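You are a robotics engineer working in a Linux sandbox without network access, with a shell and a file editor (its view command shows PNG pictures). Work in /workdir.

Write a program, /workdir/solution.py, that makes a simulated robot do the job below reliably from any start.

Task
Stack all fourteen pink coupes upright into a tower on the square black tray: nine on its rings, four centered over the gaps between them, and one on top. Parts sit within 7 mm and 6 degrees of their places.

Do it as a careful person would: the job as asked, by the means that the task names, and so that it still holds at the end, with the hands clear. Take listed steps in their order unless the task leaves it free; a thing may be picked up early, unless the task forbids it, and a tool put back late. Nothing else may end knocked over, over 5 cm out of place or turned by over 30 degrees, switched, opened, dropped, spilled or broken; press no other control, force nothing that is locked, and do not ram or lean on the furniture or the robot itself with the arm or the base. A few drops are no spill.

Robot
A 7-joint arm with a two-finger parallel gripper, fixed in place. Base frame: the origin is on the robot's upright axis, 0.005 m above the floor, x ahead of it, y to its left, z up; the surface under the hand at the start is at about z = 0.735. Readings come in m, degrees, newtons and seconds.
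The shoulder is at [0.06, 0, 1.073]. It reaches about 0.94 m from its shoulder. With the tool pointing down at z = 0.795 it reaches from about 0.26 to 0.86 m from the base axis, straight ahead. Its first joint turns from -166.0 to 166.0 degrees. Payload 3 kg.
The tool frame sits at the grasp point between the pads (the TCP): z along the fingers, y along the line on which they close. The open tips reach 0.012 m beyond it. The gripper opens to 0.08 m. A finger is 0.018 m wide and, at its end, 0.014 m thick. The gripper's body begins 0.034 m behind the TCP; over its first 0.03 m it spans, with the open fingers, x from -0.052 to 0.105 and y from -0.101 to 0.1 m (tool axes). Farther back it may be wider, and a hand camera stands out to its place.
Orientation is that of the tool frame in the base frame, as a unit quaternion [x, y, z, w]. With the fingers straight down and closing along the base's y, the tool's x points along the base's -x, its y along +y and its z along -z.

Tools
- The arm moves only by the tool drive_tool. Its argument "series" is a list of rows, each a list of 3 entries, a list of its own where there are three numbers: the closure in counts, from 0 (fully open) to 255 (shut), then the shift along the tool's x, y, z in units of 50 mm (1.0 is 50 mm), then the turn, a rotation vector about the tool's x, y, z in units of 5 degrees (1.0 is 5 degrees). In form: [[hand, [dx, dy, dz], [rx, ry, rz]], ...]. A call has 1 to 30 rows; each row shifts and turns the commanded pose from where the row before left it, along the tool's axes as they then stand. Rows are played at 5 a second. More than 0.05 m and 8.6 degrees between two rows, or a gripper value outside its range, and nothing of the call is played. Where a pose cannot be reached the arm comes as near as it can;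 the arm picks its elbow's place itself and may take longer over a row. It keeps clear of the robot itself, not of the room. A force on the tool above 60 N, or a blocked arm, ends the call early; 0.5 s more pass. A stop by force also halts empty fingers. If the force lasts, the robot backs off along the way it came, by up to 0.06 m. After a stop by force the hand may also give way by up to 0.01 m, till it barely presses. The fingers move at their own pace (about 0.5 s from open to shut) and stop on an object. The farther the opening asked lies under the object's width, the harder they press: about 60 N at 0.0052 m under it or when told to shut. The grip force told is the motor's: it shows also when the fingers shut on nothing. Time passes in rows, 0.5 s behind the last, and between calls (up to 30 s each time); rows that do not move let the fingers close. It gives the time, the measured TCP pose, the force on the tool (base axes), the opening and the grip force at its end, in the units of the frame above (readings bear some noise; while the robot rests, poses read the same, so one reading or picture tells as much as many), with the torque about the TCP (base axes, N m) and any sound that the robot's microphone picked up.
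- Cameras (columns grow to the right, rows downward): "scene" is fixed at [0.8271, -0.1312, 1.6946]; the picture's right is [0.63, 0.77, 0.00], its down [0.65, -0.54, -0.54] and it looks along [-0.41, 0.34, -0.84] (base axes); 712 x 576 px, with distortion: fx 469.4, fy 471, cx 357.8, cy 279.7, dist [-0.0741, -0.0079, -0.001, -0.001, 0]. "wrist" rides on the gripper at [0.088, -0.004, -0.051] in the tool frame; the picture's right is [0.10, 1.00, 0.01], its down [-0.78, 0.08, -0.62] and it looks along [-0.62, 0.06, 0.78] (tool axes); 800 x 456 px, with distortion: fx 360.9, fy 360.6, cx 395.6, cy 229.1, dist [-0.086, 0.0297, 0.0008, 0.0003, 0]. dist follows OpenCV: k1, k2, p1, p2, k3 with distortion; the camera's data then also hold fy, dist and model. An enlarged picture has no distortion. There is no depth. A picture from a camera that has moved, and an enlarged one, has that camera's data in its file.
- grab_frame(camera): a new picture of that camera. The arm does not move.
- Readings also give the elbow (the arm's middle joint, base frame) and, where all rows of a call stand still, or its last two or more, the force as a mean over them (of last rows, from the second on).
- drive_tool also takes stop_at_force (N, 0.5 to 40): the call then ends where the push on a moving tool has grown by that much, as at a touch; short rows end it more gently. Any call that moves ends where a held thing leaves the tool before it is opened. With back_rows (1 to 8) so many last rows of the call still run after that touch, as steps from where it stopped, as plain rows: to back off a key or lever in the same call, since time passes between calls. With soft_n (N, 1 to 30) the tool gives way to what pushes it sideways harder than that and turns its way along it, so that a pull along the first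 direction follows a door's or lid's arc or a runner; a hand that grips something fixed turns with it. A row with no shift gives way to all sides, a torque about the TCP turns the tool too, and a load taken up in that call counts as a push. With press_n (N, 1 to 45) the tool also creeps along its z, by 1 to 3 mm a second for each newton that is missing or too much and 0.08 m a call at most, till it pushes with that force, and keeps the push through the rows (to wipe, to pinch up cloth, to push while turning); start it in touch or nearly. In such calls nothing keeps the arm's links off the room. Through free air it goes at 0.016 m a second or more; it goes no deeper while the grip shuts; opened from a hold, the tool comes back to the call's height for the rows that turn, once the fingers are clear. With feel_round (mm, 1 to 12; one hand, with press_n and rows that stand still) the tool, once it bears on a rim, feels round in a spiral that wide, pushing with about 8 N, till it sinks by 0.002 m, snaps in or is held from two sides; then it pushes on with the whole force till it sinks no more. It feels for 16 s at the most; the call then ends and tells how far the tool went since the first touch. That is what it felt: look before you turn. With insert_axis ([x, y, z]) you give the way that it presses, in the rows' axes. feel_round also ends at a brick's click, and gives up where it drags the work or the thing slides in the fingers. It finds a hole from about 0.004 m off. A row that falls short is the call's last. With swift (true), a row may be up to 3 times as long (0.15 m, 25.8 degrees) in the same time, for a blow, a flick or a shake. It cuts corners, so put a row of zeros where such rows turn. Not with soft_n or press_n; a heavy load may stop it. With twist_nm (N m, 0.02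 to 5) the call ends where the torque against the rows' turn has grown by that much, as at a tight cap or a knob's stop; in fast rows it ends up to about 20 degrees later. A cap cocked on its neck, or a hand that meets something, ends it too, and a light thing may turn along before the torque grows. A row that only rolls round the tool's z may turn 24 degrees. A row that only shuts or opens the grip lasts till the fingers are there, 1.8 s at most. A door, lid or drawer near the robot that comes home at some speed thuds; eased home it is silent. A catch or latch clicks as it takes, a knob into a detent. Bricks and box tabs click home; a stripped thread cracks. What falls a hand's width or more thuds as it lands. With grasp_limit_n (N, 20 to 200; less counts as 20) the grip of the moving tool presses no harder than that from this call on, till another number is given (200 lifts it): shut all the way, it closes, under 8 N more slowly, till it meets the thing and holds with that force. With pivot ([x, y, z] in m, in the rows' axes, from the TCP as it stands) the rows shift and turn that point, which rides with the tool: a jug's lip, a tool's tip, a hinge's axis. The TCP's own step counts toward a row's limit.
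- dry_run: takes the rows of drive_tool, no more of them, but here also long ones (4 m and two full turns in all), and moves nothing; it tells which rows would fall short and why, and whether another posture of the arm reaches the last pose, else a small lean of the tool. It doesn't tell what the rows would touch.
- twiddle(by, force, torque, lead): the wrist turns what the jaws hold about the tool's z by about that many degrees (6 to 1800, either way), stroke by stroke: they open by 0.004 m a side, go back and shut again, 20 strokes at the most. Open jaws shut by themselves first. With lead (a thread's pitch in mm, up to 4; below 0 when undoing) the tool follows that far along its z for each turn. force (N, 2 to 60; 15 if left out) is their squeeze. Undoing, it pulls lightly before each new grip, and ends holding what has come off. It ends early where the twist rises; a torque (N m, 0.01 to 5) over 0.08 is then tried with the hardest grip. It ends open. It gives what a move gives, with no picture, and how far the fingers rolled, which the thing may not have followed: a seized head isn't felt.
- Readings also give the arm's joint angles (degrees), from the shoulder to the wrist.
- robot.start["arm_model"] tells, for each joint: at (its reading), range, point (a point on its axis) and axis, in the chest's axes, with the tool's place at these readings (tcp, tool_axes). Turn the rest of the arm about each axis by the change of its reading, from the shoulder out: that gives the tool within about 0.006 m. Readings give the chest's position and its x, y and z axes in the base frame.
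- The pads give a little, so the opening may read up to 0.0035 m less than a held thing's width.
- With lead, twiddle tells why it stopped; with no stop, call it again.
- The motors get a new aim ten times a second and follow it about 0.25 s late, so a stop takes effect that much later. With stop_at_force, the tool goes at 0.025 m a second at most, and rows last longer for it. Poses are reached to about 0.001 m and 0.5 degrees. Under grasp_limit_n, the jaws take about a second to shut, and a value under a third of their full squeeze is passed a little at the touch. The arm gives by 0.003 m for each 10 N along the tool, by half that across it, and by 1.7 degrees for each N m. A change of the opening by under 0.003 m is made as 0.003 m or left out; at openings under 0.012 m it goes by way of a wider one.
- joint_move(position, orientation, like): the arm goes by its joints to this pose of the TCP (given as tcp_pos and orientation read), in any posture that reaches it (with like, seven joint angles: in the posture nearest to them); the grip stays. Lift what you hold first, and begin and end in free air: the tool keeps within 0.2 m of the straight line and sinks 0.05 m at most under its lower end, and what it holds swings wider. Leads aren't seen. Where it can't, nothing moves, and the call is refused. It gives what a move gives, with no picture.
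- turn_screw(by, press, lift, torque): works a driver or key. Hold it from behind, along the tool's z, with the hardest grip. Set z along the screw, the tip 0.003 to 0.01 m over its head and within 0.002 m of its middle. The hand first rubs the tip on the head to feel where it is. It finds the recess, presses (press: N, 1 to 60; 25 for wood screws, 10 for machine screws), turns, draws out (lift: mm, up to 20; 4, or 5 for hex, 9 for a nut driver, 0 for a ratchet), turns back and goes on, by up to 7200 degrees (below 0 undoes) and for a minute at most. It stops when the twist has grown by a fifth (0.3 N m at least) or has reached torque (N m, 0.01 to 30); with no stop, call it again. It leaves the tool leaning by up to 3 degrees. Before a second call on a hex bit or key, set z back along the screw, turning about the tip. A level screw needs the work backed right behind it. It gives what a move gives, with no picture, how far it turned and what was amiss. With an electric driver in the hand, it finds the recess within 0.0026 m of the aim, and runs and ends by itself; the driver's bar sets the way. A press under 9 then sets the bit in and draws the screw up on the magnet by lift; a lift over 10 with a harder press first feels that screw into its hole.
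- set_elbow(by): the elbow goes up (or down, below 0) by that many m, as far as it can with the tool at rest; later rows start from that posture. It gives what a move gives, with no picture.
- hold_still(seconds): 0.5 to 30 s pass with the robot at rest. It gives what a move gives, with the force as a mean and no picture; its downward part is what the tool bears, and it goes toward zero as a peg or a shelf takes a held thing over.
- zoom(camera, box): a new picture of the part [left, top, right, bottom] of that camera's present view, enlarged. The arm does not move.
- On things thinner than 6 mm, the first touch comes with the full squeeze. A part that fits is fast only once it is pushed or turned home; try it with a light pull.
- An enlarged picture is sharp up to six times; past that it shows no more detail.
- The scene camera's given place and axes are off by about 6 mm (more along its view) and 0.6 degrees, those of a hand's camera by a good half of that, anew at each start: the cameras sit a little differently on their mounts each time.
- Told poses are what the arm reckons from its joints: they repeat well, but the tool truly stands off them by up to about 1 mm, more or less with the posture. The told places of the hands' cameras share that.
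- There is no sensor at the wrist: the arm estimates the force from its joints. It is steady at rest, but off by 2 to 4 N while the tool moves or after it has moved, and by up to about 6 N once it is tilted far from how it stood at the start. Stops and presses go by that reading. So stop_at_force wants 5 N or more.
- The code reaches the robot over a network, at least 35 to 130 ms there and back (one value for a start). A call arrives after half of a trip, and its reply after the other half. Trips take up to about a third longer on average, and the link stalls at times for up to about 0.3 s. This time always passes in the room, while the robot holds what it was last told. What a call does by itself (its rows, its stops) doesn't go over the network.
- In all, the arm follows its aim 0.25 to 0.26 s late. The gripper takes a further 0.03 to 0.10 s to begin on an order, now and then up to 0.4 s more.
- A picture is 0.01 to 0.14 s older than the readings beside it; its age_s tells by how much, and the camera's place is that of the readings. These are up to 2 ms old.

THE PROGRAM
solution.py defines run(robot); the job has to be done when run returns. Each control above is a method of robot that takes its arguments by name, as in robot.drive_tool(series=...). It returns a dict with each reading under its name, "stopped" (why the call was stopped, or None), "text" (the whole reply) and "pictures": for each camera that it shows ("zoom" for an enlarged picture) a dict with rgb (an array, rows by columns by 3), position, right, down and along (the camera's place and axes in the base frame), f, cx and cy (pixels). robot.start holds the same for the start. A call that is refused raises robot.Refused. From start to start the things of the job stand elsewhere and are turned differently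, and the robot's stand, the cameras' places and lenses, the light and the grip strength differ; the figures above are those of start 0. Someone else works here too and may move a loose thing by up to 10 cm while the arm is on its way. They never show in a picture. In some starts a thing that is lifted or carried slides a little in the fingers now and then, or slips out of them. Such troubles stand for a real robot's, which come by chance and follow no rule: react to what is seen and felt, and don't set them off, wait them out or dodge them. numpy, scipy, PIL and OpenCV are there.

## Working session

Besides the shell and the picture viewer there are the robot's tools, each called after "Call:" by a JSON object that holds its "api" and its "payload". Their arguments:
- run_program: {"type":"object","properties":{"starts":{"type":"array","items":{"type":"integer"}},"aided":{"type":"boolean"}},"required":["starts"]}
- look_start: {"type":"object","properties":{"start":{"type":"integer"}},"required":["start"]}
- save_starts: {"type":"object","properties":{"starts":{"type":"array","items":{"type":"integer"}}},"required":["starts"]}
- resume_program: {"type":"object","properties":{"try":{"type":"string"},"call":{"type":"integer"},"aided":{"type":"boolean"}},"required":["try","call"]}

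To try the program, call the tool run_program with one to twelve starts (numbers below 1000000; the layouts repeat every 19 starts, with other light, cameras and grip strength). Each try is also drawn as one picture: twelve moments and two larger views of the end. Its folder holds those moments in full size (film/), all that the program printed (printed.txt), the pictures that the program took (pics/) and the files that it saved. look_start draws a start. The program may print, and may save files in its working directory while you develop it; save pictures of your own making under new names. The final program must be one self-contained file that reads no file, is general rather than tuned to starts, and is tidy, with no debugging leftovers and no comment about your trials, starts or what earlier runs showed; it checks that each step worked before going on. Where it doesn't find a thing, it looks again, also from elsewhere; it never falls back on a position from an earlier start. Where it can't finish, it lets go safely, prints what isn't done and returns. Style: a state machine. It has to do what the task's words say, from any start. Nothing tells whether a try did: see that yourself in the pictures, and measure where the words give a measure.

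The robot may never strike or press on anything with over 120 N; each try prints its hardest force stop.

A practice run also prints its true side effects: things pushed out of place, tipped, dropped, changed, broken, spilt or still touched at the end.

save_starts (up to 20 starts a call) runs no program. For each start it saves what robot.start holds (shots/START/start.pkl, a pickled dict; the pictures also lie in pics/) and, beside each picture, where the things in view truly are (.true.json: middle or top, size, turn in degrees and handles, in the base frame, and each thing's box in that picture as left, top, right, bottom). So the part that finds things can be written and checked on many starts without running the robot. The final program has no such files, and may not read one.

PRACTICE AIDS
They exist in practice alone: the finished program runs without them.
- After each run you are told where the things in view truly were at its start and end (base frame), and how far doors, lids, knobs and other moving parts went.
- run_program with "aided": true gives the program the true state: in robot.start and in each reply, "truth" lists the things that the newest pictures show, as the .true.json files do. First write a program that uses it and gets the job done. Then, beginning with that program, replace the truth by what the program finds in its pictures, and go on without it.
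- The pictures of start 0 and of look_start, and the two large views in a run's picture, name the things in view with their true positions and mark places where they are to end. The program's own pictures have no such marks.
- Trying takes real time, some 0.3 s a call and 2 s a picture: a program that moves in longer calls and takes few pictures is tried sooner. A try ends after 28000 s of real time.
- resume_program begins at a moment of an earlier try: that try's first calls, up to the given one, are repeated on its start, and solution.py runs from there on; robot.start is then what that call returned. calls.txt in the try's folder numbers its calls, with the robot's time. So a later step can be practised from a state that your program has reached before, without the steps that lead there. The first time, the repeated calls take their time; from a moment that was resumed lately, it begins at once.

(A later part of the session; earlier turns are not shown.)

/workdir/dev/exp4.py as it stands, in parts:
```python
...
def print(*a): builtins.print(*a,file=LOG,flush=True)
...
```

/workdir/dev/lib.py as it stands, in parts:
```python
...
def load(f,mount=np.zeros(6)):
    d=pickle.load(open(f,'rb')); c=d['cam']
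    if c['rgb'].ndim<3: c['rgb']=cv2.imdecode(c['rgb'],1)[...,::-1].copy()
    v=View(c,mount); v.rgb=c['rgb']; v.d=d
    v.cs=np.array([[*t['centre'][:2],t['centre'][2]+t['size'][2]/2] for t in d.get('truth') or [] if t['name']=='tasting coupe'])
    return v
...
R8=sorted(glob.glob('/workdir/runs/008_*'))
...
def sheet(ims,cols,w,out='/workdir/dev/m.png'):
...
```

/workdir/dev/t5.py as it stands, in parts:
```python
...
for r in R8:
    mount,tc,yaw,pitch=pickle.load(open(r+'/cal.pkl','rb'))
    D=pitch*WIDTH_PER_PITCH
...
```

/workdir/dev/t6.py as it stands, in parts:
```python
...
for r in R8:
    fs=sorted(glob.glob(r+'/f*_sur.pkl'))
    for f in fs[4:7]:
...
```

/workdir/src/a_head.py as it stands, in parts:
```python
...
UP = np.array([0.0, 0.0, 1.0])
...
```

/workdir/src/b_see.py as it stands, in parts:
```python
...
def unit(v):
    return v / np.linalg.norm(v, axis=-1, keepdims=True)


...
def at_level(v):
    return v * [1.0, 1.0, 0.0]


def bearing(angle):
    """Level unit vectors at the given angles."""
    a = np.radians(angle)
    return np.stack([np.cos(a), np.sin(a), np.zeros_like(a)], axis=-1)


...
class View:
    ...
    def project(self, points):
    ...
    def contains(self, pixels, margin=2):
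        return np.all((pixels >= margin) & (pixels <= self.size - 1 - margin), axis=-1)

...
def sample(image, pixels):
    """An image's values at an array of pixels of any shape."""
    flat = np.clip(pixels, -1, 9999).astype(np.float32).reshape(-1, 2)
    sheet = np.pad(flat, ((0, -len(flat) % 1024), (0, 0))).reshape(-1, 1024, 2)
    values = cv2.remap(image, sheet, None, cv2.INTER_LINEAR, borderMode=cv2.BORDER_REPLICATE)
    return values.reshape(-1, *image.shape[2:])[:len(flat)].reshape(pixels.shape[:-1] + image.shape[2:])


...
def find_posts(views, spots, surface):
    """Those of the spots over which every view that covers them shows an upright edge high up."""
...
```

View /workdir/dev/m.png

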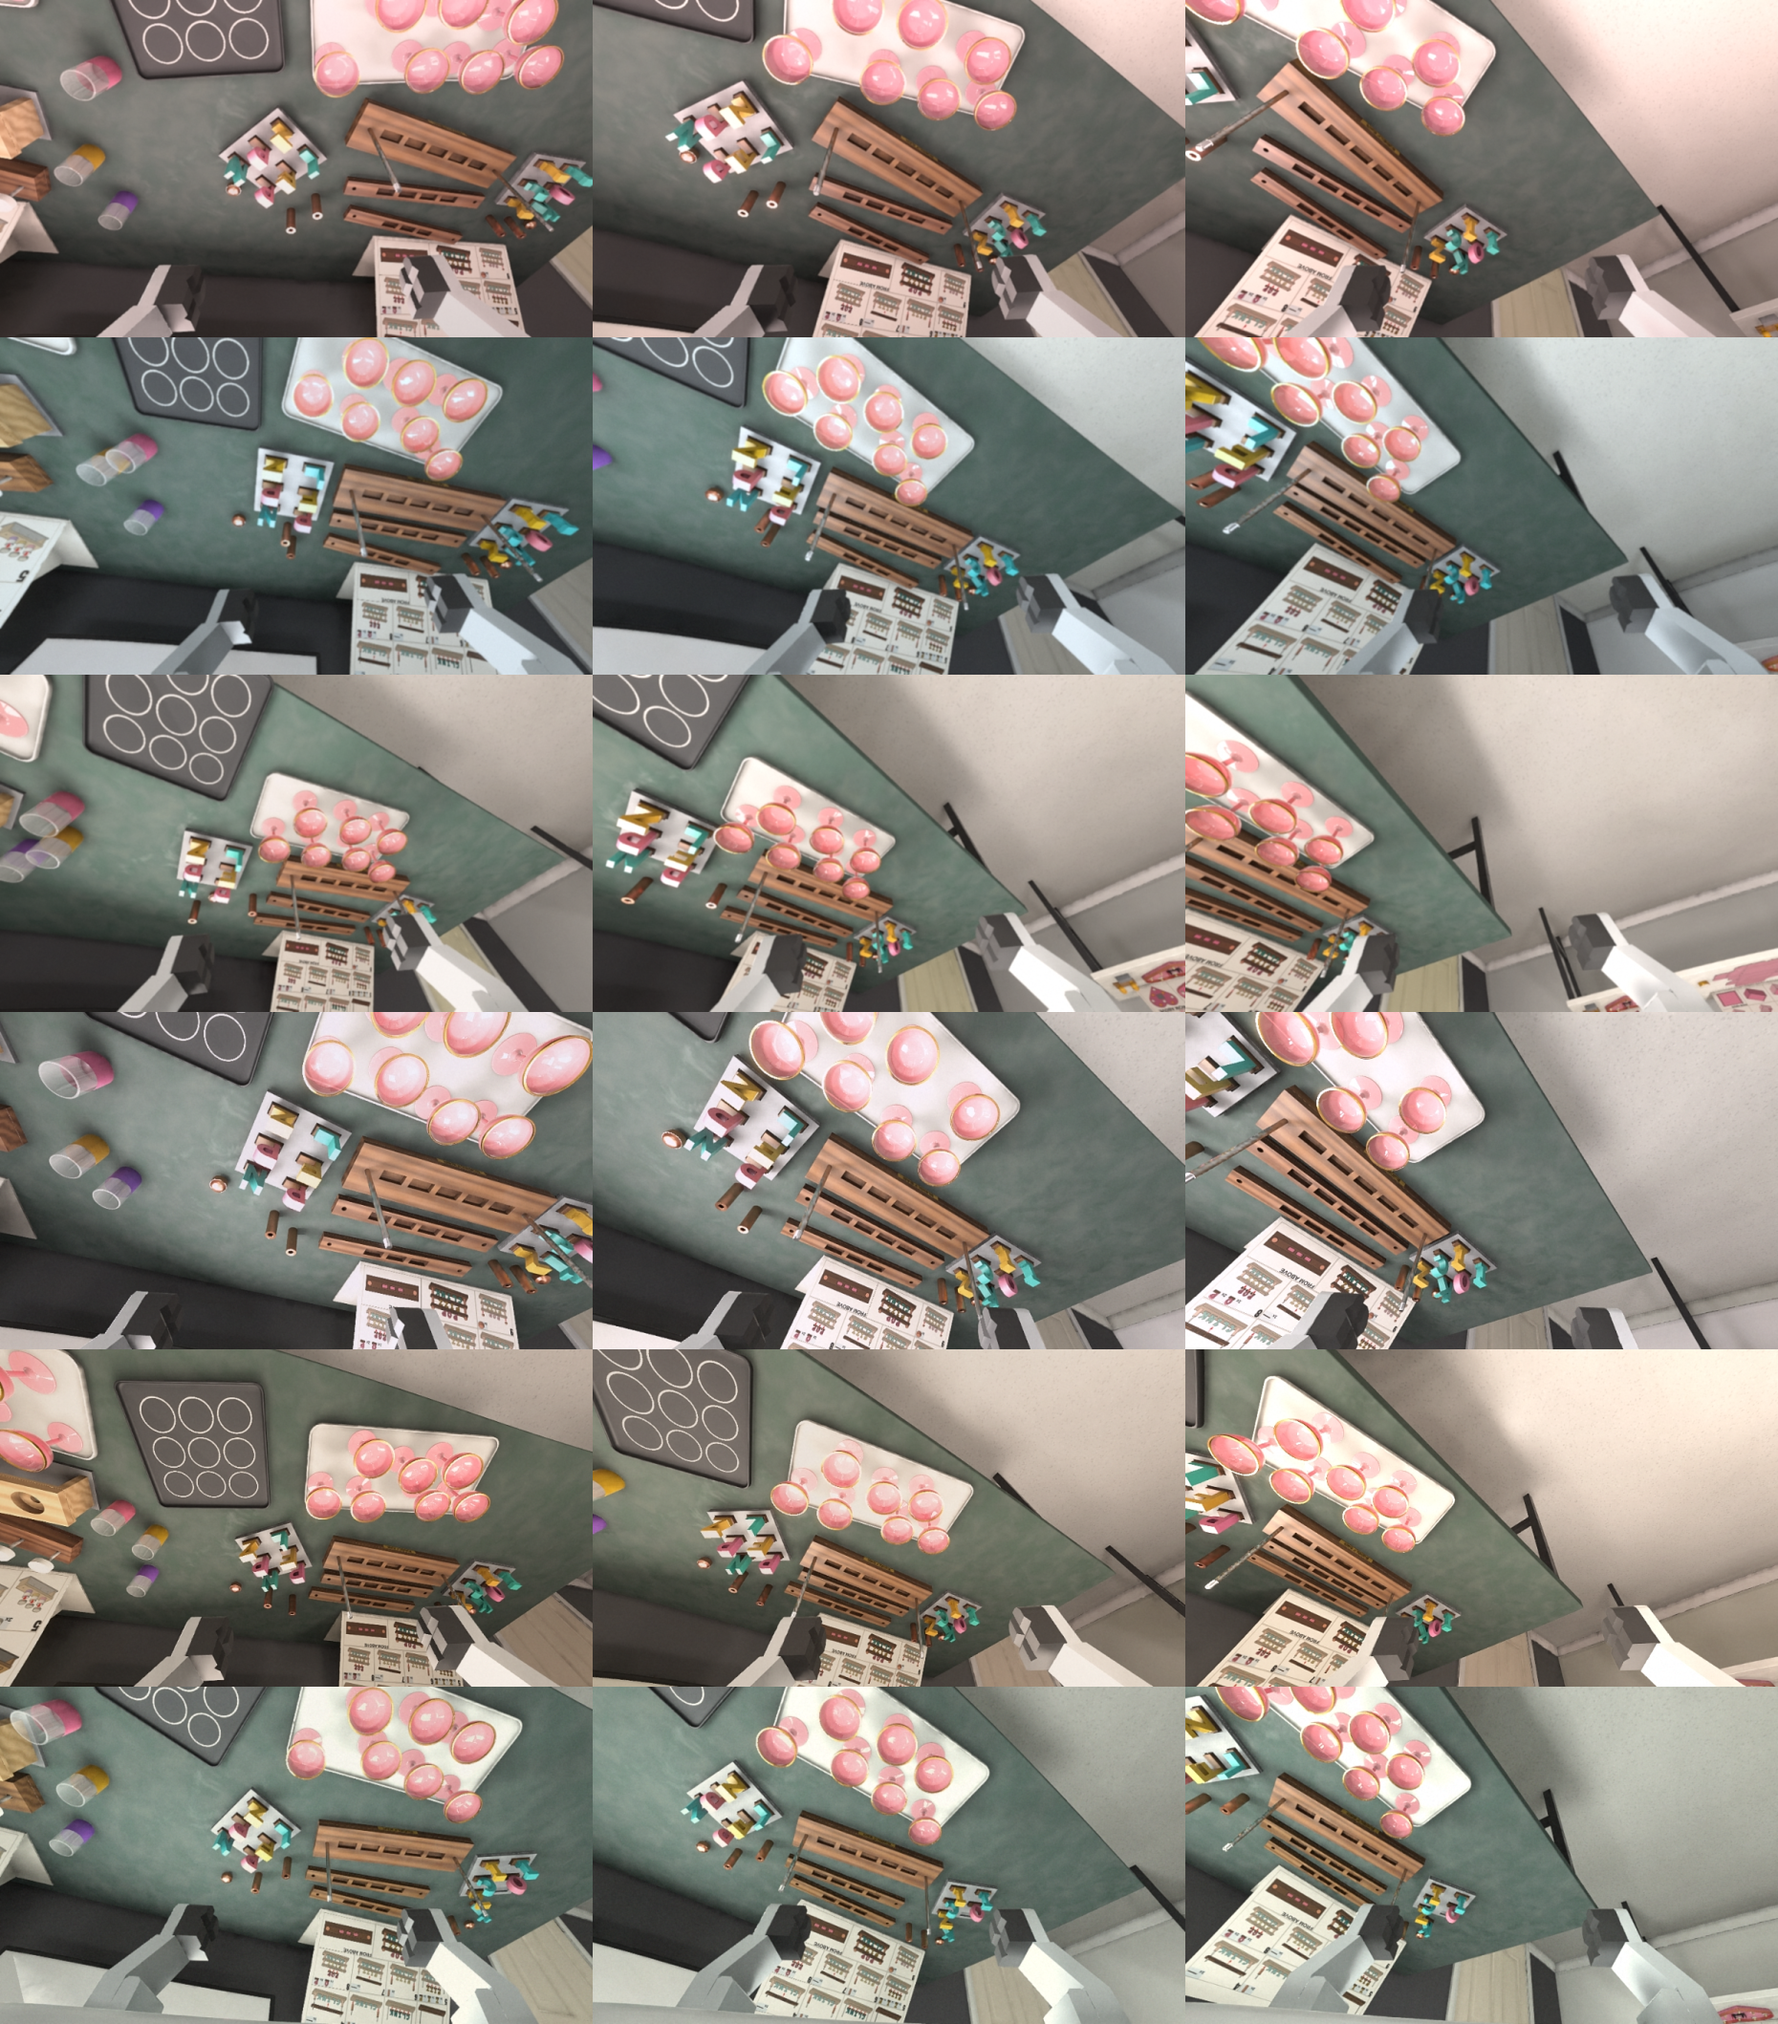

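```bash
cd /workdir/dev && cat > t7.py <<'EOF'
from lib import *
ims=[]
def post_scores(views, spots, surface):
    scores=[]
    for view in views:
        side=np.cross(UP, unit(at_level(spots-view.origin)))
        total,count=np.zeros(len(spots)),np.zeros(len(spots))
        for h in np.linspace(0.03,0.18,16):
            P=at_level(spots)+(surface+h)*UP
            px=view.project(P)
            d=view.project(P+.007*side)-px
            l,m,r=[sample(view.logs,px+k*d) for k in (-1,0,1)]
            s=np.sqrt(np.maximum(np.sum((l-m)*(r-m),axis=-1),0))
            seen=view.contains(px)
            total+=seen*np.clip(s/0.15,0,1); count+=seen
        scores.append(np.where(count>=7,total/np.maximum(count,1),np.nan))
    return np.array(scores)
import warnings; warnings.simplefilter('ignore')
for r in R8:
    mount,tc,yaw,pitch=pickle.load(open(r+'/cal.pkl','rb'))
    vs=[load(f,mount) for f in sorted(glob.glob(r+'/f*_sur.pkl'))]
    a,b=np.meshgrid(np.arange(-.12,.3,.002),np.arange(-.5,.6,.002),indexing='ij')
    spots=(tc+a[...,None]*bearing(45)+b[...,None]*bearing(135)).reshape(-1,3)
    t=time.time(); S=find_posts(vs,spots,tc[2]); S2=post_scores(vs,spots,tc[2]); print(time.time()-t)
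    n=np.sum(~np.isnan(S),0)
    pl=[]
    for v in vs:
        px=v.project(spots+.01*UP); c=sample(v.rgb.astype(np.float32),px); c[~v.contains(px)]=np.nan; pl.append(c)
    im=np.nan_to_num(np.nanmedian(pl,0)).reshape(*a.shape,3).astype(np.uint8); ims.append(im)
    for X in (S,np.sqrt(S*S2)):
        m=np.where(n>=2,np.nansum(X,0)/(n+.7),0).reshape(a.shape)
        g=cv2.applyColorMap((np.clip((m-.1)/.6,0,1)*255).astype(np.uint8),cv2.COLORMAP_INFERNO)[...,::-1].copy()
        tops=np.argwhere((m==maximum_filter(m,21))&(m>.25)); tops=sorted(tops,key=lambda c:-m[tuple(c)])[:5]
        for c in tops: cv2.putText(g,'%.2f'%m[tuple(c)],(int(c[1])+4,int(c[0])),0,.4,(0,255,0))
        ims.append(g)
sheet(ims,3,550)
EOF
python3 t7.py
```

```text
4.082638502120972
3.9969356060028076
3.9215052127838135
3.952392578125
4.0091516971588135
4.447455406188965
```

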